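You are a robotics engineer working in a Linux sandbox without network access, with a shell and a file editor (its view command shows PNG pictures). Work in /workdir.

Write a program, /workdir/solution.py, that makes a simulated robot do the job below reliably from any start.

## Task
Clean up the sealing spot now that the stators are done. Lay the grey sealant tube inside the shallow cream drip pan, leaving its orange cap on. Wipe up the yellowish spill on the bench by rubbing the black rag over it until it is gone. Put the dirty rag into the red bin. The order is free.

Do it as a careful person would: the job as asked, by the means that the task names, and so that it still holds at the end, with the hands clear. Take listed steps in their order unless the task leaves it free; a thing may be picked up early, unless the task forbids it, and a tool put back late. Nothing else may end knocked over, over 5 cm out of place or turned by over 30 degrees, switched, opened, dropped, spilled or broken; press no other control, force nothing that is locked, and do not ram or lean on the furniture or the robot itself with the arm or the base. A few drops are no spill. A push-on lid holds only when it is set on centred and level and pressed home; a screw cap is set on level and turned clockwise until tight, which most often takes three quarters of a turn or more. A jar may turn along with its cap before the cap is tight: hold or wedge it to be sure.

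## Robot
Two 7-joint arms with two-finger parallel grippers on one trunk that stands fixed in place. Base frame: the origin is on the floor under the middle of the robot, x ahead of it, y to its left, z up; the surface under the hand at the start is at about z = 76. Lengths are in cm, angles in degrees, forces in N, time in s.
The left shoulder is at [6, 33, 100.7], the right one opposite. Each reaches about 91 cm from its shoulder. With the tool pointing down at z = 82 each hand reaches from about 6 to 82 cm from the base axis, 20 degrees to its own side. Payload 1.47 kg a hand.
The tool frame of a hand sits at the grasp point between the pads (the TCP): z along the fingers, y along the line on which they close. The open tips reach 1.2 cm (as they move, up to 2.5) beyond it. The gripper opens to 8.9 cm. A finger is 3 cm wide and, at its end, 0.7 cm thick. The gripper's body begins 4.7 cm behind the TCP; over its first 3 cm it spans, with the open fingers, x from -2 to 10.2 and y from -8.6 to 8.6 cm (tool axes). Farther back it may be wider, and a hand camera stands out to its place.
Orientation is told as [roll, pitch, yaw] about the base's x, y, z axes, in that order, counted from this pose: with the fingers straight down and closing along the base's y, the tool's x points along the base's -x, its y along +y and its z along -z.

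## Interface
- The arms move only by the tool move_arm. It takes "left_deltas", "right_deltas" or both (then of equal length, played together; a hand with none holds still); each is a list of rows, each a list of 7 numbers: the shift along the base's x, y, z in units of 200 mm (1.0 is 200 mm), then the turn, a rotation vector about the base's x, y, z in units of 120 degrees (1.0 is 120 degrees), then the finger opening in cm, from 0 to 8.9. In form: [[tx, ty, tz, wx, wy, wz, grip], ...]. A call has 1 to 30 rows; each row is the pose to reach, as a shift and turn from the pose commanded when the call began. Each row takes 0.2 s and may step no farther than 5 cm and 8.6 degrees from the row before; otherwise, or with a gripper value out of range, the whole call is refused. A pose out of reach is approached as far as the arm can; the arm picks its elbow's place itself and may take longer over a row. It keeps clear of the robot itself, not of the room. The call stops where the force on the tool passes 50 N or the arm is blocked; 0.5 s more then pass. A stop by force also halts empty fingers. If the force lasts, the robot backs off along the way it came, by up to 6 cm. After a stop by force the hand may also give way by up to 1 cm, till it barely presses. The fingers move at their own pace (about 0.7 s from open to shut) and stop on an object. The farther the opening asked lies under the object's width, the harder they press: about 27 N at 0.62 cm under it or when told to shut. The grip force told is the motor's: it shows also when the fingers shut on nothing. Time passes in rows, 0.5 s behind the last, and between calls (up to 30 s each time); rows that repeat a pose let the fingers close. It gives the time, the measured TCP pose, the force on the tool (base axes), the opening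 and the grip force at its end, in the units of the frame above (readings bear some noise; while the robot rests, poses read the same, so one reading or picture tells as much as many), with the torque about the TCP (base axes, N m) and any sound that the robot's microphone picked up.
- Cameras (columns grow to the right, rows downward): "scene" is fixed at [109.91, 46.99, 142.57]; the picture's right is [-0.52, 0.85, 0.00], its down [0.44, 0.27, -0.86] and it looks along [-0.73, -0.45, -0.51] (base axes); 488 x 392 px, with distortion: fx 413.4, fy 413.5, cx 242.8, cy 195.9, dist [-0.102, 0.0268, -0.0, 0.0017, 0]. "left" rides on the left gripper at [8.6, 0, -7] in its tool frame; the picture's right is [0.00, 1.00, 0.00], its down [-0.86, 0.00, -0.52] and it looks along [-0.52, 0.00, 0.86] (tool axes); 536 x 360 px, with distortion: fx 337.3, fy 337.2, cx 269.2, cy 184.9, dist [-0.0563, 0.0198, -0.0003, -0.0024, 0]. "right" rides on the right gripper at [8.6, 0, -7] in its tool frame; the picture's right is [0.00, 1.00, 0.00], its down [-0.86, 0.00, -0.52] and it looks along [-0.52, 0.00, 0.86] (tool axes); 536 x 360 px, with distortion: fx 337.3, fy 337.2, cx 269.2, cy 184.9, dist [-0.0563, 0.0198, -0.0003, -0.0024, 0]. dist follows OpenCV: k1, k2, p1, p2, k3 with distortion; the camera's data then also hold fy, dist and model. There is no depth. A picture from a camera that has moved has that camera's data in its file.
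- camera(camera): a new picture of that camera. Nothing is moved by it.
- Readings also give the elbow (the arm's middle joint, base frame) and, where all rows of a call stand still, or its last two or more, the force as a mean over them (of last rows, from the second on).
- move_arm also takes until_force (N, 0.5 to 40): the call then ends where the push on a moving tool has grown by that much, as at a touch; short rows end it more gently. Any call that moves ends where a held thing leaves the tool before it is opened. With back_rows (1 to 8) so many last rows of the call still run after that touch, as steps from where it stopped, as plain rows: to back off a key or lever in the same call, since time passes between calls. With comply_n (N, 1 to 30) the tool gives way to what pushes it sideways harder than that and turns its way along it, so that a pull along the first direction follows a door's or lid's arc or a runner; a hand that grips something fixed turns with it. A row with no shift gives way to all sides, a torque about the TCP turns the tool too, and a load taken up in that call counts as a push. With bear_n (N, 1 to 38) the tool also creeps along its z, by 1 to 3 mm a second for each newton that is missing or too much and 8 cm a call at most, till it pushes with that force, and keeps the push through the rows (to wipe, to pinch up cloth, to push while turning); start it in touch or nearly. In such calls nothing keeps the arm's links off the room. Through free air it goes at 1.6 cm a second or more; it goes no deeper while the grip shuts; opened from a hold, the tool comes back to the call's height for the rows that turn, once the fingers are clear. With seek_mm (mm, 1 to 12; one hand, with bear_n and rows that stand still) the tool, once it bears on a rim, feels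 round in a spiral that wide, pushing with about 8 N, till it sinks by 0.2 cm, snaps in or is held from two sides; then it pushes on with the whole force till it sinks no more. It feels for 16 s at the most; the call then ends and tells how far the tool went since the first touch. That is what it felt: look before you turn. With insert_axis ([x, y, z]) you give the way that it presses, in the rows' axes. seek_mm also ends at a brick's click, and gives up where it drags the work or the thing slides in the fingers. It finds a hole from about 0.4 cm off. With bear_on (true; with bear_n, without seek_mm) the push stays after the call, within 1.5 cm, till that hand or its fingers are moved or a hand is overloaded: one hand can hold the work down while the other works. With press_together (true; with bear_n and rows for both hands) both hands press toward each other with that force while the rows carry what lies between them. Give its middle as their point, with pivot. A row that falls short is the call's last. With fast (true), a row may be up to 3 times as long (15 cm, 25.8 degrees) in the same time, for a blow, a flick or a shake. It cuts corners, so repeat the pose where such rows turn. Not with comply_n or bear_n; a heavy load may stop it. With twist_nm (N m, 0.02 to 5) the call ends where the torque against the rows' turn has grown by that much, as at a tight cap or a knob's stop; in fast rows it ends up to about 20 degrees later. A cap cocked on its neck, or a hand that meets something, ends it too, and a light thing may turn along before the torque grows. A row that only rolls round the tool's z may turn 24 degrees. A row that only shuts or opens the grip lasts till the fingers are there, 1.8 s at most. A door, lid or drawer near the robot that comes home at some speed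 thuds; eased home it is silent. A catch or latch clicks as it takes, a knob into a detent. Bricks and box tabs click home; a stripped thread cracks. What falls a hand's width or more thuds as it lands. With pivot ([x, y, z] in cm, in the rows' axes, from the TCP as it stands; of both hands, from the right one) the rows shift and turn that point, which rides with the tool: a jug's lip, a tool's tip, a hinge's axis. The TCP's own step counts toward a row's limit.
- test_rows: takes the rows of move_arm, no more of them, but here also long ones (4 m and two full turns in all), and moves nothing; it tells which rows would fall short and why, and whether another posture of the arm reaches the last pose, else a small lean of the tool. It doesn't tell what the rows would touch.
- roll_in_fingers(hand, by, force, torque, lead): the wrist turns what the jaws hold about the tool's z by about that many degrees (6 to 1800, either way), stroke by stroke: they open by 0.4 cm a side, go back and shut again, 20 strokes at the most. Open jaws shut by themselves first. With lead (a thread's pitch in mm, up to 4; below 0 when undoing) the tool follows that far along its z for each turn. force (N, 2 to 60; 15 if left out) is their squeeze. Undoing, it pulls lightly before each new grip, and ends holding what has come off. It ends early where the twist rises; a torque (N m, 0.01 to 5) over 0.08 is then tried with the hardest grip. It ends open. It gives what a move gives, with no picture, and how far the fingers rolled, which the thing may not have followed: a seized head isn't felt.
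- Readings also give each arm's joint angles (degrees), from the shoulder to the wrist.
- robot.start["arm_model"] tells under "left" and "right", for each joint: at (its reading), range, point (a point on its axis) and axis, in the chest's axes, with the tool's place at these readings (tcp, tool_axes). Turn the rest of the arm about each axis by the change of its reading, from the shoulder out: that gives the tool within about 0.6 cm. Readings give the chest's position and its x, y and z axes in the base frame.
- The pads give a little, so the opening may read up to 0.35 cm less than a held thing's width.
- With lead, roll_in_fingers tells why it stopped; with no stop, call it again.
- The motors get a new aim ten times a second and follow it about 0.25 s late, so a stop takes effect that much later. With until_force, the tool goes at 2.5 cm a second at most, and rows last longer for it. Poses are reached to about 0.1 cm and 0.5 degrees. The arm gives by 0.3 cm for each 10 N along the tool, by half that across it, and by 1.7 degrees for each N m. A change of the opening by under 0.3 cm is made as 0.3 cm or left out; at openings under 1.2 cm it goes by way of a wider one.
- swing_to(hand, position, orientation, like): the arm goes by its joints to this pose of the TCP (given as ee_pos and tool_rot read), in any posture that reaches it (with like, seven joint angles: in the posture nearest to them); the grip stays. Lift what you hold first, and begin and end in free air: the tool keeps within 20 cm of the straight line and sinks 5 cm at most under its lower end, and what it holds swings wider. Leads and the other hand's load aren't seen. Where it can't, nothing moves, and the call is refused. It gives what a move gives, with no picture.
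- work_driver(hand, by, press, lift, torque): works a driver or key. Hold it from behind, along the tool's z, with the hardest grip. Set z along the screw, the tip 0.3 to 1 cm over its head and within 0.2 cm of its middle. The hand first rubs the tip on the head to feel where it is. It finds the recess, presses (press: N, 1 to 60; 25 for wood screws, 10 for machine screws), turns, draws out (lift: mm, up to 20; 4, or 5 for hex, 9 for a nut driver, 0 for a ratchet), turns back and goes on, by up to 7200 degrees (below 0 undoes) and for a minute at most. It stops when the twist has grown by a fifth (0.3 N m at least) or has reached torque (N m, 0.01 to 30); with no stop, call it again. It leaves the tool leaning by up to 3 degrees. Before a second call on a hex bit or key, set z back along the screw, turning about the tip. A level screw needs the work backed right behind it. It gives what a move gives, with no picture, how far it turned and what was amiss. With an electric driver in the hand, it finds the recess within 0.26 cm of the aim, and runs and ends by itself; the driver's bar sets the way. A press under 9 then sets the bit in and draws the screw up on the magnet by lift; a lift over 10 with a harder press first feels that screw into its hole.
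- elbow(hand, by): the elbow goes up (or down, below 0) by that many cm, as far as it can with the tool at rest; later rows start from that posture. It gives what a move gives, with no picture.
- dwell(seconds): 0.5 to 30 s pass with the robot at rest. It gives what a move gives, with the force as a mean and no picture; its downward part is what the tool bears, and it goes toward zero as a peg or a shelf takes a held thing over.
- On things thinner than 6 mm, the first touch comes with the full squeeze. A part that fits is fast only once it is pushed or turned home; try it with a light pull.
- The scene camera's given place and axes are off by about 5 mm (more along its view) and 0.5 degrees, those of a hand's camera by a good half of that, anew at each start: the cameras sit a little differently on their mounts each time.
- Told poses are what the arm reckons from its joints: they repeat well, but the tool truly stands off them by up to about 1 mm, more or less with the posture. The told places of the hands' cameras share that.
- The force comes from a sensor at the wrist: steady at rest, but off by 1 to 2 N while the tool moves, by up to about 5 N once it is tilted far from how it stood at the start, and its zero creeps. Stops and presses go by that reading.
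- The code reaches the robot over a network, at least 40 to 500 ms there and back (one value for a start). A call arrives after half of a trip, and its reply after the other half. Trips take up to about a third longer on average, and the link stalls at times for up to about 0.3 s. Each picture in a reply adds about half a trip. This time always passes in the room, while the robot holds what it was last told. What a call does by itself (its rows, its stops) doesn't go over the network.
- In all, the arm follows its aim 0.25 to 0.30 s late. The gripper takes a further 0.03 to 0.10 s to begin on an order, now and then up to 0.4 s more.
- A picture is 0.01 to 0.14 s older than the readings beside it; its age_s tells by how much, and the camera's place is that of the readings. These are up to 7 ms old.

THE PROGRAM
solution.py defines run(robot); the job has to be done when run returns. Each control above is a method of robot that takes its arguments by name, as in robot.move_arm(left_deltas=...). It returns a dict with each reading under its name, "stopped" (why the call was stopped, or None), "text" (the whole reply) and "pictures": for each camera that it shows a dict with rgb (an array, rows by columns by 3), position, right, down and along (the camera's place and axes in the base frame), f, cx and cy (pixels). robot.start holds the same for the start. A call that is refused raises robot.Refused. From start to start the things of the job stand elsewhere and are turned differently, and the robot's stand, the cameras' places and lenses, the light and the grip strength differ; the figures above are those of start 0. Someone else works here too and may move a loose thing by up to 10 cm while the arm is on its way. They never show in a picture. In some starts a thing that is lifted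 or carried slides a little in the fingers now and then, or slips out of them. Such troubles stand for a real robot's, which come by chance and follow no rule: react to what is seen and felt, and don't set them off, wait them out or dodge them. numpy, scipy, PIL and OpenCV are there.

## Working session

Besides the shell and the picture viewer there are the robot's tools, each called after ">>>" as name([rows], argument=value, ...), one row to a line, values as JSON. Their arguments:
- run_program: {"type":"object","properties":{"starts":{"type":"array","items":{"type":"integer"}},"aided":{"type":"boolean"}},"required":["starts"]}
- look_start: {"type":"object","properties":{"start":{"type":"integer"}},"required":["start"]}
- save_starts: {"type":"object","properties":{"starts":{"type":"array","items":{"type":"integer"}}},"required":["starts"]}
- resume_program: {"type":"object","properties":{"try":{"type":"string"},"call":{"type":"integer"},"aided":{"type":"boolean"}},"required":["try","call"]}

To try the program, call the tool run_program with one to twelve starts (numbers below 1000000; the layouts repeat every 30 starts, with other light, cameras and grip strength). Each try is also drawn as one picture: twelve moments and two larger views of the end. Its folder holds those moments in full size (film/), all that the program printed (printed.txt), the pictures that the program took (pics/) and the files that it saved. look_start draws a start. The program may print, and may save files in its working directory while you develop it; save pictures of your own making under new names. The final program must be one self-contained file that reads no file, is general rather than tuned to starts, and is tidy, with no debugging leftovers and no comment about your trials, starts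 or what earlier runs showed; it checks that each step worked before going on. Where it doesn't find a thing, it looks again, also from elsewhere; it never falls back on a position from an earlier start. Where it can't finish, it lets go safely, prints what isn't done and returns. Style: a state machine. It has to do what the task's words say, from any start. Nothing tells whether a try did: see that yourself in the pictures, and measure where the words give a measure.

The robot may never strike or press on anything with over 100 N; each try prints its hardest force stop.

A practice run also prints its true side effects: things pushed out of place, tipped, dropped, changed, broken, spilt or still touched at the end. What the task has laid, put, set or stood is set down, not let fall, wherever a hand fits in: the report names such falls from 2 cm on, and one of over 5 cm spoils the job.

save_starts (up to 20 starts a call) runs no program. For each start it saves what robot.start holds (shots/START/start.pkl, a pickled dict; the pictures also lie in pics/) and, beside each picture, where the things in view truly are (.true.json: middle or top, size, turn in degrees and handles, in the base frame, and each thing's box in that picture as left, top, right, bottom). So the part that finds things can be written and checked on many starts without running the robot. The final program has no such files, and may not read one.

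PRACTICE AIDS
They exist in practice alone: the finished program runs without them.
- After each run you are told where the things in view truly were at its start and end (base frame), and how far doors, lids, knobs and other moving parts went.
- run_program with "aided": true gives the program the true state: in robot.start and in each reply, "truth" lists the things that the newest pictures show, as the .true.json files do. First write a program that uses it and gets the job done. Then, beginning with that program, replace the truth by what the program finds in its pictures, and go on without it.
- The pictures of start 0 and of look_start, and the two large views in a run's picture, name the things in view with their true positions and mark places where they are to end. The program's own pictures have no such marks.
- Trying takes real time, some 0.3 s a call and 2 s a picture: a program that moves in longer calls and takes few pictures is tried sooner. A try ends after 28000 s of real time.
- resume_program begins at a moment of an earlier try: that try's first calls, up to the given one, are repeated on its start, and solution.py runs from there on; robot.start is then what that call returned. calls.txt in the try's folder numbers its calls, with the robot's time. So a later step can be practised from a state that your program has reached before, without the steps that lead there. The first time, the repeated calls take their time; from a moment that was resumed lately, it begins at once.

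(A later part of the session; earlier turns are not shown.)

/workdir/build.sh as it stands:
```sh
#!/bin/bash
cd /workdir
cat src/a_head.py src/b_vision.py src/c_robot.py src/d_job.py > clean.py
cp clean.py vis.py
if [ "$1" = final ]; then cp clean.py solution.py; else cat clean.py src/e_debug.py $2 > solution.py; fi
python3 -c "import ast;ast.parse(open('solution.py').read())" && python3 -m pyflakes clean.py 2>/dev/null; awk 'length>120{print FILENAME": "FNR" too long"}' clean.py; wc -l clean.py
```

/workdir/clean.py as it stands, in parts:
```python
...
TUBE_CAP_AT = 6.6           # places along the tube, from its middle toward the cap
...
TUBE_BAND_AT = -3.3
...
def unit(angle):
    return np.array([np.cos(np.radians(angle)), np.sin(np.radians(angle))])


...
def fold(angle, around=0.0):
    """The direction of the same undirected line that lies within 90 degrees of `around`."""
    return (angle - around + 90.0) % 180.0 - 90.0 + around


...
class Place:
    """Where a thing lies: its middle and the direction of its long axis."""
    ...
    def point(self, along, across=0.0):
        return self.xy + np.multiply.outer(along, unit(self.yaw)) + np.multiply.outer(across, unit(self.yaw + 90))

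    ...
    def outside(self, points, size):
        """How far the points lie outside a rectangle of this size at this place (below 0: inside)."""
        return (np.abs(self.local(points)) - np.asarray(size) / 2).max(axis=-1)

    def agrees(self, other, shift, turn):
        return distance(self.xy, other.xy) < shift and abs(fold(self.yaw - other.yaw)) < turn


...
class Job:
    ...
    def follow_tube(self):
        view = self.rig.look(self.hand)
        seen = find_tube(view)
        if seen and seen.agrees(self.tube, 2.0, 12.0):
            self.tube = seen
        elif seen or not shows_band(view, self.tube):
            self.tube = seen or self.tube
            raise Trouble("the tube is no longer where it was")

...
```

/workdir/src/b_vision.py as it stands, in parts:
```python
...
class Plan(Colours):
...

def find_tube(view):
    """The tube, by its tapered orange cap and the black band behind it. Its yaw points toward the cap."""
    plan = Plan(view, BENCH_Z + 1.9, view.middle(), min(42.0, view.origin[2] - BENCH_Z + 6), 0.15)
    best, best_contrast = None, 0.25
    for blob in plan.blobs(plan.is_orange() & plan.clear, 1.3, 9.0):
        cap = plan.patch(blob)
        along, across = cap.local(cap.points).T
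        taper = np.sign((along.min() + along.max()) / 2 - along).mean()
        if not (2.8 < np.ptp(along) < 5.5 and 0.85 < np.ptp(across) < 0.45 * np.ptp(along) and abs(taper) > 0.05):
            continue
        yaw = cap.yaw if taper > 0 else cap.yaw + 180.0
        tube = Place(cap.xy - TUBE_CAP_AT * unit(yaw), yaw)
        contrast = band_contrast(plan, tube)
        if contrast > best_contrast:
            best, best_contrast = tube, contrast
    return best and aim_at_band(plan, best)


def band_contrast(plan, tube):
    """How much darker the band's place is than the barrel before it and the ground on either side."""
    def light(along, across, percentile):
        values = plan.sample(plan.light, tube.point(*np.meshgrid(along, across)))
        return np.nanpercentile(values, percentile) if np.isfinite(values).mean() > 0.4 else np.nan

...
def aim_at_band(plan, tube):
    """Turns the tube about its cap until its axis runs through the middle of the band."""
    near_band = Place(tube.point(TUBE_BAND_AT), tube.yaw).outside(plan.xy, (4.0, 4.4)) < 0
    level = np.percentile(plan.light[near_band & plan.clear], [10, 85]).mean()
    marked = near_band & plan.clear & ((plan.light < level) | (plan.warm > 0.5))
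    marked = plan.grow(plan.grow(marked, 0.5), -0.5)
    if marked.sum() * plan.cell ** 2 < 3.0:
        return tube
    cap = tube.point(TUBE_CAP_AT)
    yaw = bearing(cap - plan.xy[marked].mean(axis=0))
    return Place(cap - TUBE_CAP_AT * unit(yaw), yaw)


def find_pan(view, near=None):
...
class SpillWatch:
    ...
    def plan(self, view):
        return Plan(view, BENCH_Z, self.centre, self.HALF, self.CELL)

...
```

```bash
cd /workdir; python3 - <<'EOF'
def sub(path, old, new):
    s=open(path).read(); assert s.count(old)==1,(path,old,s.count(old)); open(path,'w').write(s.replace(old,new))
sub('src/b_vision.py','''def find_tube(view):
    """The tube, by its tapered orange cap and the black band behind it. Its yaw points toward the cap."""''',
'''def find_tube(view, near=None):
    """The tube, by its tapered orange cap and the black band behind it. Its yaw points toward the cap.

    With `near`, the cap alone is enough if it is still at that place.
    """''')
sub('src/b_vision.py','''        contrast = band_contrast(plan, tube)
        if contrast > best_contrast:''','''        contrast = 1.0 if near and tube.agrees(near, 2.0, 12.0) else band_contrast(plan, tube)
        if contrast > best_contrast:''')
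sub('src/b_vision.py','''    return Place(cap - TUBE_CAP_AT * unit(yaw), yaw)

''','''    return Place(cap - TUBE_CAP_AT * unit(yaw), yaw) if abs(fold(yaw - tube.yaw)) < 5.0 else tube

''')
sub('src/b_vision.py','''    near_band = Place(tube.point(TUBE_BAND_AT), tube.yaw).outside(plan.xy, (4.0, 4.4)) < 0
    level = np.percentile(plan.light[near_band & plan.clear], [10, 85]).mean()
    marked = near_band & plan.clear & ((plan.light < level) | (plan.warm > 0.5))
''','''    near_band = (Place(tube.point(TUBE_BAND_AT), tube.yaw).outside(plan.xy, (4.0, 4.4)) < 0) & plan.clear
    if not near_band.any():
        return tube
    level = np.percentile(plan.light[near_band], [10, 85]).mean()
    marked = near_band & ((plan.light < level) | (plan.warm > 0.5))
''')
sub('src/d_job.py','''        seen = find_tube(view)
        if seen and seen.agrees''','''        seen = find_tube(view, self.tube)
        if seen and seen.agrees''')
EOF
./build.sh dev; sed -n '/^def find_tube/,/^def find_pan/p' clean.py
```

```text
1286 clean.py
def find_tube(view, near=None):
    """The tube, by its tapered orange cap and the black band behind it. Its yaw points toward the cap.

    With `near`, the cap alone is enough if it is still at that place.
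    """
    plan = Plan(view, BENCH_Z + 1.9, view.middle(), min(42.0, view.origin[2] - BENCH_Z + 6), 0.15)
    best, best_contrast = None, 0.25
    for blob in plan.blobs(plan.is_orange() & plan.clear, 1.3, 9.0):
        cap = plan.patch(blob)
        along, across = cap.local(cap.points).T
        taper = np.sign((along.min() + along.max()) / 2 - along).mean()
        if not (2.8 < np.ptp(along) < 5.5 and 0.85 < np.ptp(across) < 0.45 * np.ptp(along) and abs(taper) > 0.05):
            continue
        yaw = cap.yaw if taper > 0 else cap.yaw + 180.0
        tube = Place(cap.xy - TUBE_CAP_AT * unit(yaw), yaw)
        contrast = 1.0 if near and tube.agrees(near, 2.0, 12.0) else band_contrast(plan, tube)
        if contrast > best_contrast:
            best, best_contrast = tube, contrast
    return best and aim_at_band(plan, best)


def band_contrast(plan, tube):
    """How much darker the band's place is than the barrel before it and the ground on either side."""
    def light(along, across, percentile):
        values = plan.sample(plan.light, tube.point(*np.meshgrid(along, across)))
        return np.nanpercentile(values, percentile) if np.isfinite(values).mean() > 0.4 else np.nan

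    band_along = TUBE_BAND_AT + np.linspace(-1.1, 1.1, 7)
    band = light(band_along, np.linspace(-1.3, 1.3, 11), 40)
    barrel = light(np.linspace(-0.5, 3.0, 9), np.linspace(-0.9, 0.9, 7), 70)
    beside = light(2 * band_along - TUBE_BAND_AT, [-3.0, -2.5, 2.5, 3.0], 90)
    contrast = 1 - band / np.minimum(barrel, 1.2 * beside)
    return contrast if np.isfinite(contrast) else 0.0


def shows_band(view, tube):
    """Whether the tube's band is where it should be, for close views that don't show the cap."""
    return band_contrast(Plan(view, BENCH_Z + 1.9, tube.xy, 10.0, 0.15), tube) > 0.33


def aim_at_band(plan, tube):
    """Turns the tube about its cap until its axis runs through the middle of the band."""
    near_band = (Place(tube.point(TUBE_BAND_AT), tube.yaw).outside(plan.xy, (4.0, 4.4)) < 0) & plan.clear
    if not near_band.any():
        return tube
    level = np.percentile(plan.light[near_band], [10, 85]).mean()
    marked = near_band & ((plan.light < level) | (plan.warm > 0.5))
    marked = plan.grow(plan.grow(marked, 0.5), -0.5)
    if marked.sum() * plan.cell ** 2 < 3.0:
        return tube
    cap = tube.point(TUBE_CAP_AT)
    yaw = bearing(cap - plan.xy[marked].mean(axis=0))
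    return Place(cap - TUBE_CAP_AT * unit(yaw), yaw) if abs(fold(yaw - tube.yaw)) < 5.0 else tube


def find_pan(view, near=None):
```

>>> run_program(starts=[1009,1013,1019,1020,1022,1024,1025,1026,1027,1028,1030,1031])

```text
start 1009: the program ran to its end; ended at 162 s after 104 calls; force stops 0; side effects: none; picture: runs/015_start1009/film.png
truly, at the start (base frame, cm): sealant tube middle [49.3, -18.0, 77.2], turned 0.0 degrees; drip pan middle [67.7, -9.0, 76.8], turned -89.0 degrees; rag middle [50.0, 1.9, 76.9], its own corners [[42.1, 3.0, 76.1], [43.3, -6.1, 76.6], [58.6, 2.8, 77.0], [56.6, 8.3, 76.0]], 59% lying open; reject bin middle [46.6, 27.3, 79.7], turned -95.0 degrees; nozzle cap middle [56.1, -18.0, 77.8], turned 0.0 degrees; sealed stator middle [49.0, -45.3, 80.2], turned 157.0 degrees; bare stator middle [48.8, -45.6, 77.4], turned -109.0 degrees; test button middle [66.0, 22.0, 81.4], slid to -0.0 (shut 0.0, open 0.4); bare stator middle [60.0, -45.4, 80.2], turned -90.0 degrees; bare stator middle [59.8, -45.6, 77.4], turned -58.0 degrees; grooved block middle [70.0, 8.0, 76.5], turned -90.0 degrees
truly, at the end (base frame, cm): sealant tube middle [67.3, -8.5, 77.5], turned -52.0 degrees; drip pan middle [67.7, -9.0, 76.8], turned -88.0 degrees; rag middle [46.6, 27.3, 77.5], its own corners [[43.4, 23.9, 76.6], [45.3, 20.2, 76.4], [51.7, 28.4, 76.5], [45.7, 32.4, 76.4]], 31% lying open; reject bin middle [46.6, 27.3, 79.7], turned -95.0 degrees; nozzle cap middle [71.6, -13.9, 78.1], turned -52.0 degrees; rubber stamp middle [46.0, 69.0, 79.9], turned -86.0 degrees; solvent spray trigger middle [90.0, 12.1, 98.5], turned to -0.0 degrees (shut 0.0, open 20.0); grooved block middle [70.0, 8.0, 76.5], turned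 -90.0 degrees; pad of batch slips middle [47.5, 54.0, 76.4], turned -86.0 degrees; parts brush middle [87.0, -5.0, 77.7], turned -82.0 degrees; solvent spray middle [90.5, 8.5, 89.5], turned -82.0 degrees; wash beaker middle [90.0, -18.0, 80.7], turned -90.0 degrees; test button middle [66.0, 22.0, 81.4], slid to -0.0 (shut 0.0, open 0.4); ink pad middle [63.5, 66.5, 76.8], turned -90.0 degrees; marker pen middle [62.0, 53.5, 76.9], turned -8.0 degrees; tester power switch middle [70.8, 27.0, 82.2], turned to -0.0 degrees (shut 0.0, open 50.0)
truly, parts that move: test button slides from 0 (shut) to 4 (open) mm: -0 at the start, -0 to -0 on the way, -0 at the end; solvent spray trigger turns from 0 (shut) to 20 (open) degrees: -0 at the start, -0 to -0 on the way, -0 at the end; tester power switch turns from 0 (shut) to 50 (open) degrees: -0 at the start, -0 to -0 on the way, -0 at the end; tester lid turns from 0 (shut) to 95 (open) degrees: -0 at the start, -0 to -0 on the way, -0 at the end; contact pad slides from 0 (shut) to 3 (open) mm: -0 at the start, -0 to -0 on the way, -0 at the end; tool drawer slides from 0 (shut) to 300 (open) mm: 0 at the start, 0 to 0 on the way, 0 at the end
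Done: laying the tube in the drip pan
Done: wiping up the spill
Done: putting the rag into the red bin
visits {'SEEK_TUBE': 2, 'SEEK_RAG': 2, 'WIPE': 3, 'CHECK_SPILL': 3} t 162.0

start 1013: the program ran to its end; ended at 171 s after 102 calls; force stops 0; side effects: none; picture: runs/015_start1013/film.png
truly, at the start (base frame, cm): sealant tube middle [44.3, -23.0, 77.2], turned 0.0 degrees; drip pan middle [62.7, -14.0, 76.8], turned -89.0 degrees; rag middle [45.0, -3.1, 76.9], its own corners [[37.1, -2.0, 76.1], [38.3, -11.1, 76.6], [53.6, -2.2, 77.0], [51.6, 3.3, 76.0]], 59% lying open; reject bin middle [43.1, 23.9, 79.7], turned -87.0 degrees; nozzle cap middle [51.1, -23.0, 77.8], turned 0.0 degrees
truly, at the end (base frame, cm): sealant tube middle [63.0, -13.8, 77.5], turned -52.0 degrees; drip pan middle [62.7, -14.0, 76.8], turned -89.0 degrees; rag middle [44.4, 24.0, 77.6], its own corners [[40.4, 20.5, 77.9], [45.5, 19.2, 76.4], [48.7, 25.1, 76.5], [43.5, 29.2, 76.6]], 32% lying open; reject bin middle [43.1, 23.9, 79.7], turned -87.0 degrees; nozzle cap middle [67.2, -19.3, 78.1], turned -52.0 degrees; rubber stamp middle [41.0, 64.0, 79.9], turned -86.0 degrees; solvent spray trigger middle [85.0, 7.1, 98.5], turned to -0.0 degrees (shut 0.0, open 20.0); grooved block middle [65.0, 3.0, 76.5], turned -90.0 degrees; pad of batch slips middle [42.5, 49.0, 76.4], turned -86.0 degrees; parts brush middle [82.0, -10.0, 77.7], turned -82.0 degrees; solvent spray middle [85.5, 3.5, 89.5], turned -82.0 degrees; wash beaker middle [85.0, -23.0, 80.7], turned -90.0 degrees; ink pad middle [58.5, 61.5, 76.8], turned -90.0 degrees; test button middle [61.0, 17.0, 81.4], slid to -0.0 (shut 0.0, open 0.4); marker pen middle [57.0, 48.5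, 76.9], turned -8.0 degrees; tester power switch middle [65.8, 22.0, 82.2], turned to -0.0 degrees (shut 0.0, open 50.0)
truly, parts that move: solvent spray trigger turns from 0 (shut) to 20 (open) degrees: -0 at the start, -0 to -0 on the way, -0 at the end; test button slides from 0 (shut) to 4 (open) mm: -0 at the start, -0 to -0 on the way, -0 at the end; tester power switch turns from 0 (shut) to 50 (open) degrees: -0 at the start, -0 to -0 on the way, -0 at the end; tester lid turns from 0 (shut) to 95 (open) degrees: -0 at the start, -0 to -0 on the way, -0 at the end; contact pad slides from 0 (shut) to 3 (open) mm: -0 at the start, -0 to -0 on the way, -0 at the end; tool drawer slides from 0 (shut) to 300 (open) mm: 0 at the start, 0 to 0 on the way, 0 at the end
Done: laying the tube in the drip pan
Done: wiping up the spill
Done: putting the rag into the red bin
visits {'SEEK_TUBE': 2, 'SEEK_RAG': 2, 'WIPE': 3, 'CHECK_SPILL': 3} t 169.8

start 1019: the program ran to its end; ended at 174 s after 102 calls; force stops 0; side effects: none; picture: runs/015_start1019/film.png
truly, at the start (base frame, cm): sealant tube middle [39.3, -23.0, 77.2], turned 0.0 degrees; drip pan middle [57.7, -14.0, 76.8], turned -89.0 degrees; rag middle [40.0, -3.1, 76.9], its own corners [[32.1, -2.0, 76.1], [33.3, -11.1, 76.6], [48.6, -2.2, 77.0], [46.6, 3.3, 76.0]], 59% lying open; reject bin middle [40.6, 21.2, 79.7], turned 89.0 degrees; nozzle cap middle [46.1, -23.0, 77.8], turned 0.0 degrees; sealed stator middle [39.0, -50.2, 80.2], turned 157.0 degrees; bare stator middle [50.0, -50.4, 80.2], turned -90.0 degrees; test button middle [56.0, 17.0, 81.4], slid to -0.0 (shut 0.0, open 0.4); bare stator middle [38.8, -50.6, 77.4], turned -109.0 degrees; bare stator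 middle [49.8, -50.6, 77.4], turned -58.0 degrees; tester power switch middle [60.8, 22.0, 82.2], turned to -0.0 degrees (shut 0.0, open 50.0); bare stator middle [61.0, -50.5, 80.2], turned 160.0 degrees; tester lid middle [59.2, 31.5, 84.7], turned to -0.0 degrees (shut 0.0, open 95.0); grooved block middle [60.0, 3.0, 76.5], turned -90.0 degrees
truly, at the end (base frame, cm): sealant tube middle [57.6, -13.8, 77.5], turned -52.0 degrees; drip pan middle [57.7, -14.0, 76.8], turned -89.0 degrees; rag middle [40.8, 21.6, 77.8], its own corners [[36.1, 19.8, 76.4], [39.8, 16.2, 76.4], [45.8, 22.3, 76.4], [41.3, 26.7, 76.4]], 29% lying open; reject bin middle [40.6, 21.2, 79.7], turned 89.0 degrees; nozzle cap middle [61.9, -19.2, 78.1], turned -52.0 degrees; rubber stamp middle [36.0, 64.0, 79.9], turned -86.0 degrees; solvent spray trigger middle [80.0, 7.1, 98.5], turned to -0.0 degrees (shut 0.0, open 20.0); grooved block middle [60.0, 3.0, 76.5], turned -90.0 degrees; pad of batch slips middle [37.5, 49.0, 76.4], turned -86.0 degrees; ink pad middle [53.5, 61.5, 76.8], turned -90.0 degrees; parts brush middle [77.0, -10.0, 77.7], turned -82.0 degrees; solvent spray middle [80.5, 3.5, 89.5], turned -82.0 degrees; wash beaker middle [80.0, -23.0, 80.7], turned -90.0 degrees; marker pen middle [52.0, 48.5, 76.9], turned -8.0 degrees; test button middle [56.0, 17.0, 81.4], slid to -0.0 (shut 0.0, open 0.4); tester power switch middle [60.8, 22.0, 82.2], turned to -0.0 degrees (shut 0.0, open 50.0)
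truly, parts that move: test button slides from 0 (shut) to 4 (open) mm: -0 at the start, -0 to -0 on the way, -0 at the end; tester power switch turns from 0 (shut) to 50 (open) degrees: -0 at the start, -0 to -0 on the way, -0 at the end; tester lid turns from 0 (shut) to 95 (open) degrees: -0 at the start, -0 to -0 on the way, -0 at the end; contact pad slides from 0 (shut) to 3 (open) mm: -0 at the start, -0 to -0 on the way, -0 at the end; solvent spray trigger turns from 0 (shut) to 20 (open) degrees: -0 at the start, -0 to -0 on the way, -0 at the end
Done: laying the tube in the drip pan
Done: wiping up the spill
Done: putting the rag into the red bin
visits {'SEEK_TUBE': 2, 'SEEK_RAG': 2, 'WIPE': 3, 'CHECK_SPILL': 3} t 173.0

start 1020: the program ran to its end; ended at 162 s after 106 calls; force stops 0; side effects: none; picture: runs/015_start1020/film.png
truly, at the start (base frame, cm): sealant tube middle [44.3, -18.0, 77.2], turned 0.0 degrees; drip pan middle [62.7, -9.0, 76.8], turned -89.0 degrees; rag middle [45.0, 1.9, 76.9], its own corners [[37.1, 3.0, 76.1], [38.3, -6.1, 76.6], [53.6, 2.8, 77.0], [51.6, 8.3, 76.0]], 59% lying open; reject bin middle [42.3, 32.5, 79.7], turned -89.0 degrees; test button middle [61.0, 22.0, 81.4], slid to -0.0 (shut 0.0, open 0.4); tester power switch middle [65.8, 27.0, 82.2], turned to -0.0 degrees (shut 0.0, open 50.0); nozzle cap middle [51.1, -18.0, 77.8], turned 0.0 degrees; tester lid middle [64.2, 36.5, 84.7], turned to -0.0 degrees (shut 0.0, open 95.0); grooved block middle [65.0, 8.0, 76.5], turned -90.0 degrees; sealed stator middle [44.0, -45.3, 80.2], turned 157.0 degrees; contact pad middle [64.5, 36.5, 83.7], slid to -0.0 (shut 0.0, open 0.3); bare stator middle [55.0, -45.4, 80.2], turned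 -90.0 degrees; bare stator middle [43.8, -45.6, 77.4], turned -109.0 degrees; insulation tester middle [68.0, 31.0, 82.7], turned -90.0 degrees; bare stator middle [54.8, -45.6, 77.4], turned -58.0 degrees; bare stator middle [66.0, -45.5, 80.2], turned 160.0 degrees
truly, at the end (base frame, cm): sealant tube middle [62.7, -8.9, 77.5], turned -51.0 degrees; drip pan middle [62.7, -9.0, 76.8], turned -89.0 degrees; rag middle [43.1, 34.0, 77.5], its own corners [[38.9, 32.3, 76.4], [42.6, 27.6, 76.4], [50.3, 33.9, 76.7], [45.4, 40.3, 76.5]], 34% lying open; reject bin middle [42.3, 32.5, 79.7], turned -89.0 degrees; nozzle cap middle [67.0, -14.2, 78.1], turned -51.0 degrees; rubber stamp middle [41.0, 69.0, 79.9], turned -86.0 degrees; pad of batch slips middle [42.5, 54.0, 76.4], turned -86.0 degrees; grooved block middle [65.0, 8.0, 76.5], turned -90.0 degrees; parts brush middle [82.0, -5.0, 77.7], turned -82.0 degrees; solvent spray middle [85.5, 8.5, 89.5], turned -82.0 degrees; wash beaker middle [85.0, -18.0, 80.7], turned -90.0 degrees; ink pad middle [58.5, 66.5, 76.8], turned -90.0 degrees; marker pen middle [57.0, 53.5, 76.9], turned -8.0 degrees; test button middle [61.0, 22.0, 81.4], slid to -0.0 (shut 0.0, open 0.4); tester power switch middle [65.8, 27.0, 82.2], turned to -0.0 degrees (shut 0.0, open 50.0)
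truly, parts that move: test button slides from 0 (shut) to 4 (open) mm: -0 at the start, -0 to -0 on the way, -0 at the end; tester power switch turns from 0 (shut) to 50 (open) degrees: -0 at the start, -0 to -0 on the way, -0 at the end; tester lid turns from 0 (shut) to 95 (open) degrees: -0 at the start, -0 to -0 on the way, -0 at the end; contact pad slides from 0 (shut) to 3 (open) mm: -0 at the start, -0 to -0 on the way, -0 at the end; tool drawer slides from 0 (shut) to 300 (open) mm: 0 at the start, 0 to 0 on the way, 0 at the end
Done: laying the tube in the drip pan
Done: wiping up the spill
Done: putting the rag into the red bin
visits {'SEEK_TUBE': 2, 'SEEK_RAG': 2, 'WIPE': 3, 'CHECK_SPILL': 3} t 161.1

start 1022: the program ran to its end; ended at 170 s after 106 calls; force stops 0; side effects: none; picture: runs/015_start1022/film.png
truly, at the start (base frame, cm): sealant tube middle [49.3, -18.0, 77.2], turned 0.0 degrees; drip pan middle [67.7, -9.0, 76.8], turned -89.0 degrees; rag middle [50.0, 1.9, 76.9], its own corners [[42.1, 3.0, 76.1], [43.3, -6.1, 76.6], [58.6, 2.8, 77.0], [56.6, 8.3, 76.0]], 59% lying open; reject bin middle [47.9, 28.3, 79.7], turned -91.0 degrees; nozzle cap middle [56.1, -18.0, 77.8], turned 0.0 degrees; sealed stator middle [49.0, -45.3, 80.2], turned 157.0 degrees; bare stator middle [48.8, -45.6, 77.4], turned -109.0 degrees; bare stator middle [60.0, -45.4, 80.2], turned -90.0 degrees; bare stator middle [59.8, -45.6, 77.4], turned -58.0 degrees
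truly, at the end (base frame, cm): sealant tube middle [68.1, -8.2, 77.5], turned -53.0 degrees; drip pan middle [67.8, -9.0, 76.8], turned -88.0 degrees; rag middle [49.8, 28.9, 77.5], its own corners [[44.2, 27.2, 76.4], [48.7, 23.8, 76.4], [52.9, 28.2, 76.4], [53.0, 33.4, 76.6]], 29% lying open; reject bin middle [47.9, 28.3, 79.7], turned -91.0 degrees; nozzle cap middle [72.2, -13.7, 78.1], turned -53.0 degrees; rubber stamp middle [46.0, 69.0, 79.9], turned -86.0 degrees; solvent spray trigger middle [90.0, 12.1, 98.5], turned to -0.0 degrees (shut 0.0, open 20.0); grooved block middle [70.0, 8.0, 76.5], turned -90.0 degrees; pad of batch slips middle [47.5, 54.0, 76.4], turned -86.0 degrees; parts brush middle [87.0, -5.0, 77.7], turned -82.0 degrees; solvent spray middle [90.5, 8.5, 89.5], turned -82.0 degrees; wash beaker middle [90.0, -18.0, 80.7], turned -90.0 degrees; test button middle [66.0, 22.0, 81.4], slid to -0.0 (shut 0.0, open 0.4); ink pad middle [63.5, 66.5, 76.8], turned -90.0 degrees; marker pen middle [62.0, 53.5, 76.9], turned -8.0 degrees; tester power switch middle [70.8, 27.0, 82.2], turned to -0.0 degrees (shut 0.0, open 50.0)
truly, parts that move: solvent spray trigger turns from 0 (shut) to 20 (open) degrees: -0 at the start, -0 to -0 on the way, -0 at the end; test button slides from 0 (shut) to 4 (open) mm: -0 at the start, -0 to -0 on the way, -0 at the end; tester power switch turns from 0 (shut) to 50 (open) degrees: -0 at the start, -0 to -0 on the way, -0 at the end; tester lid turns from 0 (shut) to 95 (open) degrees: -0 at the start, -0 to -0 on the way, -0 at the end; contact pad slides from 0 (shut) to 3 (open) mm: -0 at the start, -0 to -0 on the way, -0 at the end; tool drawer slides from 0 (shut) to 300 (open) mm: 0 at the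 start, 0 to 0 on the way, 0 at the end
Done: laying the tube in the drip pan
Done: wiping up the spill
Done: putting the rag into the red bin
visits {'SEEK_TUBE': 2, 'SEEK_RAG': 2, 'WIPE': 3, 'CHECK_SPILL': 3} t 169.0

start 1024: the program ran to its end; ended at 166 s after 104 calls; force stops 0; side effects: none; picture: runs/015_start1024/film.png
truly, at the start (base frame, cm): sealant tube middle [44.3, -18.0, 77.2], turned 0.0 degrees; drip pan middle [62.7, -9.0, 76.8], turned -89.0 degrees; rag middle [45.0, 1.9, 76.9], its own corners [[37.1, 3.0, 76.1], [38.3, -6.1, 76.6], [53.6, 2.8, 77.0], [51.6, 8.3, 76.0]], 59% lying open; reject bin middle [45.0, 23.3, 79.7], turned 88.0 degrees; nozzle cap middle [51.1, -18.0, 77.8], turned 0.0 degrees; sealed stator middle [44.0, -45.3, 80.2], turned 157.0 degrees; bare stator middle [43.8, -45.6, 77.4], turned -109.0 degrees; bare stator middle [55.0, -45.4, 80.2], turned -90.0 degrees; bare stator middle [54.8, -45.6, 77.4], turned -58.0 degrees; test button middle [61.0, 22.0, 81.4], slid to -0.0 (shut 0.0, open 0.4); bare stator middle [66.0, -45.5, 80.2], turned 160.0 degrees; sealed stator middle [44.0, -57.5, 80.2], turned -62.0 degrees; bare stator middle [65.8, -45.5, 77.4], turned -7.0 degrees; tester power switch middle [65.8, 27.0, 82.2], turned to -0.0 degrees (shut 0.0, open 50.0); grooved block middle [65.0, 8.0, 76.5], turned -90.0 degrees
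truly, at the end (base frame, cm): sealant tube middle [62.8, -9.1, 77.5], turned -52.0 degrees; drip pan middle [62.8, -9.0, 76.8], turned -88.0 degrees; rag middle [46.8, 24.4, 77.6], its own corners [[41.6, 23.4, 76.8], [44.8, 19.0, 76.4], [51.7, 21.2, 76.6], [49.9, 29.2, 76.4]], 32% lying open; reject bin middle [45.0, 23.3, 79.7], turned 88.0 degrees; nozzle cap middle [67.0, -14.5, 78.1], turned -52.0 degrees; rubber stamp middle [41.0, 69.0, 79.9], turned -86.0 degrees; pad of batch slips middle [42.5, 54.0, 76.4], turned -86.0 degrees; grooved block middle [65.0, 8.0, 76.5], turned -90.0 degrees; parts brush middle [82.0, -5.0, 77.7], turned -82.0 degrees; solvent spray middle [85.5, 8.5, 89.5], turned -82.0 degrees; wash beaker middle [85.0, -18.0, 80.7], turned -90.0 degrees; ink pad middle [58.5, 66.5, 76.8], turned -90.0 degrees; marker pen middle [57.0, 53.5, 76.9], turned -8.0 degrees; test button middle [61.0, 22.0, 81.4], slid to -0.0 (shut 0.0, open 0.4); tester power switch middle [65.8, 27.0, 82.2], turned to -0.0 degrees (shut 0.0, open 50.0)
truly, parts that move: test button slides from 0 (shut) to 4 (open) mm: -0 at the start, -0 to -0 on the way, -0 at the end; tester power switch turns from 0 (shut) to 50 (open) degrees: -0 at the start, -0 to -0 on the way, -0 at the end; tester lid turns from 0 (shut) to 95 (open) degrees: -0 at the start, -0 to -0 on the way, -0 at the end; contact pad slides from 0 (shut) to 3 (open) mm: -0 at the start, -0 to -0 on the way, -0 at the end; tool drawer slides from 0 (shut) to 300 (open) mm: 0 at the start, 0 to 0 on the way, 0 at the end
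Done: laying the tube in the drip pan
Done: wiping up the spill
Done: putting the rag into the red bin
visits {'SEEK_TUBE': 2, 'SEEK_RAG': 2, 'WIPE': 3, 'CHECK_SPILL': 3} t 165.1

start 1025: the program ran to its end; ended at 196 s after 124 calls; force stops 0; side effects: none; picture: runs/015_start1025/film.png
truly, at the start (base frame, cm): sealant tube middle [44.3, -13.0, 77.2], turned 0.0 degrees; drip pan middle [62.7, -4.0, 76.8], turned -89.0 degrees; rag middle [45.0, 6.9, 76.9], its own corners [[37.1, 8.0, 76.1], [38.3, -1.1, 76.6], [53.6, 7.8, 77.0], [51.6, 13.3, 76.0]], 59% lying open; reject bin middle [42.0, 28.5, 79.7], turned 98.0 degrees; nozzle cap middle [51.1, -13.0, 77.8], turned 0.0 degrees; sealed stator middle [44.0, -40.3, 80.2], turned 157.0 degrees; bare stator middle [43.8, -40.6, 77.4], turned -109.0 degrees; bare stator middle [55.0, -40.4, 80.2], turned -90.0 degrees; bare stator middle [54.8, -40.6, 77.4], turned -58.0 degrees; bare stator middle [66.0, -40.5, 80.2], turned 160.0 degrees; sealed stator middle [44.0, -52.5, 80.2], turned -62.0 degrees; bare stator middle [65.8, -40.5, 77.4], turned -7.0 degrees; bare stator middle [43.8, -52.6, 77.4], turned 28.0 degrees; sealed stator middle [54.9, -52.4, 80.2], turned -28.0 degrees; test button middle [61.0, 27.0, 81.4], slid to -0.0 (shut 0.0, open 0.4); bare stator middle [54.8, -52.6, 77.4], turned 79.0 degrees
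truly, at the end (base frame, cm): sealant tube middle [63.3, -3.8, 77.5], turned -53.0 degrees; drip pan middle [62.8, -4.0, 76.8], turned -88.0 degrees; rag middle [42.8, 29.5, 77.6], its own corners [[39.4, 27.3, 77.3], [42.8, 24.4, 76.4], [49.8, 29.6, 77.0], [44.8, 36.2, 76.4]], 33% lying open; reject bin middle [42.0, 28.5, 79.7], turned 98.0 degrees; nozzle cap middle [67.5, -9.2, 78.1], turned -53.0 degrees; solvent spray trigger middle [85.0, 17.1, 98.5], turned to -0.0 degrees (shut 0.0, open 20.0); rubber stamp middle [41.0, 74.0, 79.9], turned -86.0 degrees; pad of batch slips middle [42.5, 59.0, 76.4], turned -86.0 degrees; grooved block middle [65.0, 13.0, 76.5], turned -90.0 degrees; parts brush middle [82.0, 0.0, 77.7], turned -82.0 degrees; solvent spray middle [85.5, 13.5, 89.5], turned -82.0 degrees; wash beaker middle [85.0, -13.0, 80.7], turned -90.0 degrees; marker pen middle [57.0, 58.5, 76.9], turned -8.0 degrees; test button middle [61.0, 27.0, 81.4], slid to -0.0 (shut 0.0, open 0.4); ink pad middle [58.5, 71.5, 76.8], turned -90.0 degrees; tester lid middle [64.2, 41.5, 84.7], turned to -0.0 degrees (shut 0.0, open 95.0)
truly, parts that move: test button slides from 0 (shut) to 4 (open) mm: -0 at the start, -0 to -0 on the way, -0 at the end; tester lid turns from 0 (shut) to 95 (open) degrees: -0 at the start, -0 to -0 on the way, -0 at the end; contact pad slides from 0 (shut) to 3 (open) mm: -0 at the start, -0 to -0 on the way, -0 at the end; solvent spray trigger turns from 0 (shut) to 20 (open) degrees: -0 at the start, -0 to -0 on the way, -0 at the end; tester power switch turns from 0 (shut) to 50 (open) degrees: -0 at the start, -0 to -0 on the way, -0 at the end; tool drawer slides from 0 (shut) to 300 (open) mm: 0 at the start, 0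 to 0 on the way, 0 at the end
TAKE_TUBE: stopped in row 3 (right hand): the held thing left the tool; the commanded pose is now the measured one
Done: laying the tube in the drip pan
Done: wiping up the spill
Done: putting the rag into the red bin
visits {'SEEK_TUBE': 3, 'APPROACH_TUBE': 2, 'TAKE_TUBE': 2, 'SEEK_RAG': 2, 'WIPE': 3, 'CHECK_SPILL': 3} t 195.4

start 1026: the program ran to its end; ended at 200 s after 106 calls; force stops 0; side effects: none; picture: runs/015_start1026/film.png
truly, at the start (base frame, cm): sealant tube middle [49.3, -18.0, 77.2], turned 0.0 degrees; drip pan middle [67.8, -9.0, 76.8], turned -88.0 degrees; rag middle [50.0, 1.9, 76.9], its own corners [[42.1, 3.0, 76.1], [43.3, -6.1, 76.6], [58.6, 2.8, 77.0], [56.6, 8.3, 76.0]], 59% lying open; reject bin middle [50.4, 30.0, 79.7], turned -88.0 degrees; nozzle cap middle [56.1, -18.0, 77.8], turned 0.0 degrees; test button middle [66.0, 22.0, 81.4], slid to -0.0 (shut 0.0, open 0.4); sealed stator middle [49.0, -45.2, 80.2], turned 157.0 degrees; grooved block middle [70.0, 8.0, 76.5], turned -90.0 degrees
truly, at the end (base frame, cm): sealant tube middle [67.8, -9.2, 77.5], turned -52.0 degrees; drip pan middle [67.7, -9.0, 76.8], turned -88.0 degrees; rag middle [51.6, 30.5, 77.6], its own corners [[48.9, 29.2, 76.4], [49.1, 25.1, 76.7], [55.9, 29.6, 76.5], [53.1, 34.6, 76.4]], 27% lying open; reject bin middle [50.4, 30.0, 79.7], turned -88.0 degrees; nozzle cap middle [72.1, -14.6, 78.1], turned -52.0 degrees; rubber stamp middle [46.0, 69.0, 79.9], turned -86.0 degrees; solvent spray trigger middle [90.0, 12.1, 98.5], turned to -0.0 degrees (shut 0.0, open 20.0); grooved block middle [70.0, 8.0, 76.5], turned -90.0 degrees; pad of batch slips middle [47.5, 54.0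, 76.4], turned -86.0 degrees; parts brush middle [87.0, -5.0, 77.7], turned -82.0 degrees; solvent spray middle [90.5, 8.5, 89.5], turned -82.0 degrees; wash beaker middle [90.0, -18.0, 80.7], turned -90.0 degrees; test button middle [66.0, 22.0, 81.4], slid to -0.0 (shut 0.0, open 0.4); ink pad middle [63.5, 66.5, 76.8], turned -90.0 degrees; marker pen middle [62.0, 53.5, 76.9], turned -8.0 degrees; tester power switch middle [70.8, 27.0, 82.2], turned to -0.0 degrees (shut 0.0, open 50.0)
truly, parts that move: test button slides from 0 (shut) to 4 (open) mm: -0 at the start, -0 to -0 on the way, -0 at the end; solvent spray trigger turns from 0 (shut) to 20 (open) degrees: -0 at the start, -0 to -0 on the way, -0 at the end; tester power switch turns from 0 (shut) to 50 (open) degrees: -0 at the start, -0 to -0 on the way, -0 at the end; tester lid turns from 0 (shut) to 95 (open) degrees: -0 at the start, -0 to -0 on the way, -0 at the end; contact pad slides from 0 (shut) to 3 (open) mm: -0 at the start, -0 to -0 on the way, -0 at the end; tool drawer slides from 0 (shut) to 300 (open) mm: 0 at the start, 0 to 0 on the way, 0 at the end
Done: laying the tube in the drip pan
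Done: wiping up the spill
Done: putting the rag into the red bin
visits {'SEEK_TUBE': 2, 'SEEK_RAG': 2, 'WIPE': 3, 'CHECK_SPILL': 3} t 198.4

start 1027: the program ran to its end; ended at 179 s after 104 calls; force stops 0; side effects: none; picture: runs/015_start1027/film.png
truly, at the start (base frame, cm): sealant tube middle [39.3, -23.0, 77.2], turned 0.0 degrees; drip pan middle [57.7, -14.0, 76.8], turned -89.0 degrees; rag middle [40.0, -3.1, 76.9], its own corners [[32.1, -2.0, 76.1], [33.3, -11.1, 76.6], [48.6, -2.2, 77.0], [46.6, 3.3, 76.0]], 59% lying open; reject bin middle [38.7, 27.3, 79.7], turned -105.0 degrees; nozzle cap middle [46.1, -23.0, 77.8], turned 0.0 degrees; sealed stator middle [39.0, -50.2, 80.2], turned 157.0 degrees; bare stator middle [50.0, -50.4, 80.2], turned -90.0 degrees; bare stator middle [38.8, -50.6, 77.4], turned -109.0 degrees; test button middle [56.0, 17.0, 81.4], slid to -0.0 (shut 0.0, open 0.4); bare stator middle [49.8, -50.6, 77.4], turned -58.0 degrees
truly, at the end (base frame, cm): sealant tube middle [57.6, -13.6, 77.5], turned -51.0 degrees; drip pan middle [57.7, -14.0, 76.8], turned -89.0 degrees; rag middle [39.3, 28.3, 77.5], its own corners [[34.1, 28.3, 76.5], [36.5, 22.8, 76.4], [44.0, 27.3, 76.5], [41.3, 33.3, 76.4]], 31% lying open; reject bin middle [38.7, 27.3, 79.7], turned -105.0 degrees; nozzle cap middle [61.9, -18.9, 78.1], turned -51.0 degrees; rubber stamp middle [36.0, 64.0, 79.9], turned -86.0 degrees; solvent spray trigger middle [80.0, 7.1, 98.5], turned to -0.0 degrees (shut 0.0, open 20.0); grooved block middle [60.0, 3.0, 76.5], turned -90.0 degrees; pad of batch slips middle [37.5, 49.0, 76.4], turned -86.0 degrees; ink pad middle [53.5, 61.5, 76.8], turned -90.0 degrees;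 parts brush middle [77.0, -10.0, 77.7], turned -82.0 degrees; solvent spray middle [80.5, 3.5, 89.5], turned -82.0 degrees; wash beaker middle [80.0, -23.0, 80.7], turned -90.0 degrees; marker pen middle [52.0, 48.5, 76.9], turned -8.0 degrees; test button middle [56.0, 17.0, 81.4], slid to -0.0 (shut 0.0, open 0.4); tester power switch middle [60.8, 22.0, 82.2], turned to -0.0 degrees (shut 0.0, open 50.0)
truly, parts that move: test button slides from 0 (shut) to 4 (open) mm: -0 at the start, -0 to -0 on the way, -0 at the end; solvent spray trigger turns from 0 (shut) to 20 (open) degrees: -0 at the start, -0 to -0 on the way, -0 at the end; tester power switch turns from 0 (shut) to 50 (open) degrees: -0 at the start, -0 to -0 on the way, -0 at the end; tester lid turns from 0 (shut) to 95 (open) degrees: -0 at the start, -0 to -0 on the way, -0 at the end; contact pad slides from 0 (shut) to 3 (open) mm: -0 at the start, -0 to -0 on the way, -0 at the end
Done: laying the tube in the drip pan
Done: wiping up the spill
Done: putting the rag into the red bin
visits {'SEEK_TUBE': 2, 'SEEK_RAG': 2, 'WIPE': 3, 'CHECK_SPILL': 3} t 177.4

start 1028: the program ran to its end; ended at 185 s after 104 calls; force stops 0; side effects: none; picture: runs/015_start1028/film.png
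truly, at the start (base frame, cm): sealant tube middle [44.3, -13.0, 77.2], turned 0.0 degrees; drip pan middle [62.7, -4.0, 76.8], turned -89.0 degrees; rag middle [45.0, 6.9, 76.9], its own corners [[37.1, 8.0, 76.1], [38.3, -1.1, 76.6], [53.6, 7.8, 77.0], [51.6, 13.3, 76.0]], 59% lying open; reject bin middle [46.1, 26.1, 79.7], turned -91.0 degrees; nozzle cap middle [51.1, -13.0, 77.8], turned 0.0 degrees; sealed stator middle [44.0, -40.3, 80.2], turned 157.0 degrees; bare stator middle [43.8, -40.6, 77.4], turned -109.0 degrees; bare stator middle [55.0, -40.4, 80.2], turned -90.0 degrees; bare stator middle [54.8, -40.6, 77.4], turned -58.0 degrees; bare stator middle [66.0, -40.5, 80.2], turned 160.0 degrees; sealed stator middle [44.0, -52.5, 80.2], turned -62.0 degrees; bare stator middle [65.8, -40.5, 77.4], turned -7.0 degrees; bare stator middle [43.8, -52.6, 77.4], turned 28.0 degrees; sealed stator middle [54.9, -52.4, 80.2], turned -28.0 degrees; test button middle [61.0, 27.0, 81.4], slid to -0.0 (shut 0.0, open 0.4)
truly, at the end (base frame, cm): sealant tube middle [62.6, -3.3, 77.5], turned -53.0 degrees; drip pan middle [62.7, -4.0, 76.8], turned -89.0 degrees; rag middle [46.2, 26.9, 77.8], its own corners [[43.1, 24.5, 77.0], [44.5, 21.1, 76.4], [46.4, 29.6, 76.5], [43.7, 28.2, 76.4]], 26% lying open; reject bin middle [46.1, 26.1, 79.7], turned -91.0 degrees; nozzle cap middle [66.7, -8.8, 78.1], turned -53.0 degrees; rubber stamp middle [41.0, 74.0, 79.9], turned -86.0 degrees; solvent spray trigger middle [85.0, 17.1, 98.5], turned to -0.0 degrees (shut 0.0, open 20.0); pad of batch slips middle [42.5, 59.0, 76.4], turned -86.0 degrees; grooved block middle [65.0, 13.0, 76.5], turned -90.0 degrees; parts brush middle [82.0, 0.0, 77.7],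 turned -82.0 degrees; solvent spray middle [85.5, 13.5, 89.5], turned -82.0 degrees; wash beaker middle [85.0, -13.0, 80.7], turned -90.0 degrees; marker pen middle [57.0, 58.5, 76.9], turned -8.0 degrees; test button middle [61.0, 27.0, 81.4], slid to -0.0 (shut 0.0, open 0.4); ink pad middle [58.5, 71.5, 76.8], turned -90.0 degrees; tester lid middle [64.2, 41.5, 84.7], turned to -0.0 degrees (shut 0.0, open 95.0)
truly, parts that move: test button slides from 0 (shut) to 4 (open) mm: -0 at the start, -0 to -0 on the way, -0 at the end; tester lid turns from 0 (shut) to 95 (open) degrees: -0 at the start, -0 to -0 on the way, -0 at the end; contact pad slides from 0 (shut) to 3 (open) mm: -0 at the start, -0 to -0 on the way, -0 at the end; solvent spray trigger turns from 0 (shut) to 20 (open) degrees: -0 at the start, -0 to -0 on the way, -0 at the end; tester power switch turns from 0 (shut) to 50 (open) degrees: -0 at the start, -0 to -0 on the way, -0 at the end; tool drawer slides from 0 (shut) to 300 (open) mm: 0 at the start, 0 to 0 on the way, 0 at the end
Done: laying the tube in the drip pan
Done: wiping up the spill
Done: putting the rag into the red bin
visits {'SEEK_TUBE': 2, 'SEEK_RAG': 2, 'WIPE': 3, 'CHECK_SPILL': 3} t 184.2

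start 1030: the program ran to its end; ended at 177 s after 104 calls; force stops 0; side effects: none; picture: runs/015_start1030/film.png
truly, at the start (base frame, cm): sealant tube middle [39.3, -18.0, 77.2], turned 0.0 degrees; drip pan middle [57.7, -9.0, 76.8], turned -89.0 degrees; rag middle [40.0, 1.9, 76.9], its own corners [[32.1, 3.0, 76.1], [33.3, -6.1, 76.6], [48.6, 2.8, 77.0], [46.6, 8.3, 76.0]], 59% lying open; reject bin middle [38.6, 27.8, 79.7], turned -105.0 degrees; test button middle [56.0, 22.0, 81.4], slid to -0.0 (shut 0.0, open 0.4); nozzle cap middle [46.1, -18.0, 77.8], turned 0.0 degrees; tester power switch middle [60.8, 27.0, 82.2], turned to -0.0 degrees (shut 0.0, open 50.0); grooved block middle [60.0, 8.0, 76.5], turned -90.0 degrees; sealed stator middle [39.0, -45.2, 80.2], turned 157.0 degrees; tester lid middle [59.2, 36.5, 84.7], turned to -0.0 degrees (shut 0.0, open 95.0); contact pad middle [59.5, 36.5, 83.7], slid to -0.0 (shut 0.0, open 0.3); solvent spray trigger middle [80.0, 12.1, 98.5], turned to -0.0 degrees (shut 0.0, open 20.0); bare stator middle [38.8, -45.6, 77.4], turned -109.0 degrees
truly, at the end (base frame, cm): sealant tube middle [57.7, -8.7, 77.5], turned -52.0 degrees; drip pan middle [57.7, -9.0, 76.8], turned -88.0 degrees; rag middle [39.3, 27.8, 77.5], its own corners [[34.2, 26.5, 76.7], [35.9, 23.8, 76.4], [46.5, 27.4, 76.5], [39.3, 33.0, 76.4]], 35% lying open; reject bin middle [38.6, 27.8, 79.7], turned -105.0 degrees; nozzle cap middle [62.0, -14.1, 78.1], turned -52.0 degrees; rubber stamp middle [36.0, 69.0, 79.9], turned -86.0 degrees; solvent spray trigger middle [80.0, 12.1, 98.5], turned to -0.0 degrees (shut 0.0, open 20.0); pad of batch slips middle [37.5, 54.0, 76.4], turned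 -86.0 degrees; grooved block middle [60.0, 8.0, 76.5], turned -90.0 degrees; ink pad middle [53.5, 66.5, 76.8], turned -90.0 degrees; parts brush middle [77.0, -5.0, 77.7], turned -82.0 degrees; marker pen middle [52.0, 53.5, 76.9], turned -8.0 degrees; solvent spray middle [80.5, 8.5, 89.5], turned -82.0 degrees; wash beaker middle [80.0, -18.0, 80.7], turned -90.0 degrees; test button middle [56.0, 22.0, 81.4], slid to -0.0 (shut 0.0, open 0.4); tester lid middle [59.2, 36.5, 84.7], turned to -0.0 degrees (shut 0.0, open 95.0)
truly, parts that move: test button slides from 0 (shut) to 4 (open) mm: -0 at the start, -0 to -0 on the way, -0 at the end; tester power switch turns from 0 (shut) to 50 (open) degrees: -0 at the start, -0 to -0 on the way, -0 at the end; tester lid turns from 0 (shut) to 95 (open) degrees: -0 at the start, -0 to -0 on the way, -0 at the end; contact pad slides from 0 (shut) to 3 (open) mm: -0 at the start, -0 to -0 on the way, -0 at the end; solvent spray trigger turns from 0 (shut) to 20 (open) degrees: -0 at the start, -0 to -0 on the way, -0 at the end
Done: laying the tube in the drip pan
Done: wiping up the spill
Done: putting the rag into the red bin
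visits {'SEEK_TUBE': 2, 'SEEK_RAG': 2, 'WIPE': 3, 'CHECK_SPILL': 3} t 175.6

start 1031: the program ran to its end; ended at 169 s after 102 calls; force stops 0; side effects: none; picture: runs/015_start1031/film.png
truly, at the start (base frame, cm): sealant tube middle [39.3, -23.0, 77.2], turned 0.0 degrees; drip pan middle [57.7, -14.0, 76.8], turned -89.0 degrees; rag middle [40.0, -3.1, 76.9], its own corners [[32.1, -2.0, 76.1], [33.3, -11.1, 76.6], [48.6, -2.2, 77.0], [46.6, 3.3, 76.0]], 59% lying open; reject bin middle [39.1, 18.7, 79.7], turned 86.0 degrees; nozzle cap middle [46.1, -23.0, 77.8], turned 0.0 degrees; sealed stator middle [39.0, -50.2, 80.2], turned 157.0 degrees; bare stator middle [50.0, -50.4, 80.2], turned -90.0 degrees; bare stator middle [38.8, -50.6, 77.4], turned -109.0 degrees; bare stator middle [49.8, -50.6, 77.4], turned -58.0 degrees; test button middle [56.0, 17.0, 81.4], slid to -0.0 (shut 0.0, open 0.4); bare stator middle [61.0, -50.5, 80.2], turned 160.0 degrees; sealed stator middle [39.0, -62.5, 80.2], turned -62.0 degrees; bare stator middle [60.8, -50.5, 77.4], turned -7.0 degrees
truly, at the end (base frame, cm): sealant tube middle [57.7, -13.6, 77.5], turned -52.0 degrees; drip pan middle [57.7, -14.0, 76.8], turned -89.0 degrees; rag middle [40.0, 19.3, 77.7], its own corners [[35.1, 18.0, 76.8], [37.1, 13.7, 76.4], [44.4, 18.2, 76.7], [41.8, 23.8, 76.4]], 27% lying open; reject bin middle [39.1, 18.7, 79.7], turned 86.0 degrees; nozzle cap middle [61.9, -19.1, 78.1], turned -52.0 degrees; rubber stamp middle [36.0, 64.0, 79.9], turned -86.0 degrees; solvent spray trigger middle [80.0, 7.1, 98.5], turned to -0.0 degrees (shut 0.0, open 20.0); grooved block middle [60.0, 3.0, 76.5], turned -90.0 degrees; pad of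 batch slips middle [37.5, 49.0, 76.4], turned -86.0 degrees; ink pad middle [53.5, 61.5, 76.8], turned -90.0 degrees; parts brush middle [77.0, -10.0, 77.7], turned -82.0 degrees; solvent spray middle [80.5, 3.5, 89.5], turned -82.0 degrees; wash beaker middle [80.0, -23.0, 80.7], turned -90.0 degrees; marker pen middle [52.0, 48.5, 76.9], turned -8.0 degrees; test button middle [56.0, 17.0, 81.4], slid to -0.0 (shut 0.0, open 0.4); tester power switch middle [60.8, 22.0, 82.2], turned to -0.0 degrees (shut 0.0, open 50.0)
truly, parts that move: test button slides from 0 (shut) to 4 (open) mm: -0 at the start, -0 to -0 on the way, -0 at the end; tester power switch turns from 0 (shut) to 50 (open) degrees: -0 at the start, -0 to -0 on the way, -0 at the end; tester lid turns from 0 (shut) to 95 (open) degrees: -0 at the start, -0 to -0 on the way, -0 at the end; contact pad slides from 0 (shut) to 3 (open) mm: -0 at the start, -0 to -0 on the way, -0 at the end; solvent spray trigger turns from 0 (shut) to 20 (open) degrees: -0 at the start, -0 to -0 on the way, -0 at the end
Done: laying the tube in the drip pan
Done: wiping up the spill
Done: putting the rag into the red bin
visits {'SEEK_TUBE': 2, 'SEEK_RAG': 2, 'WIPE': 3, 'CHECK_SPILL': 3} t 167.9
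```

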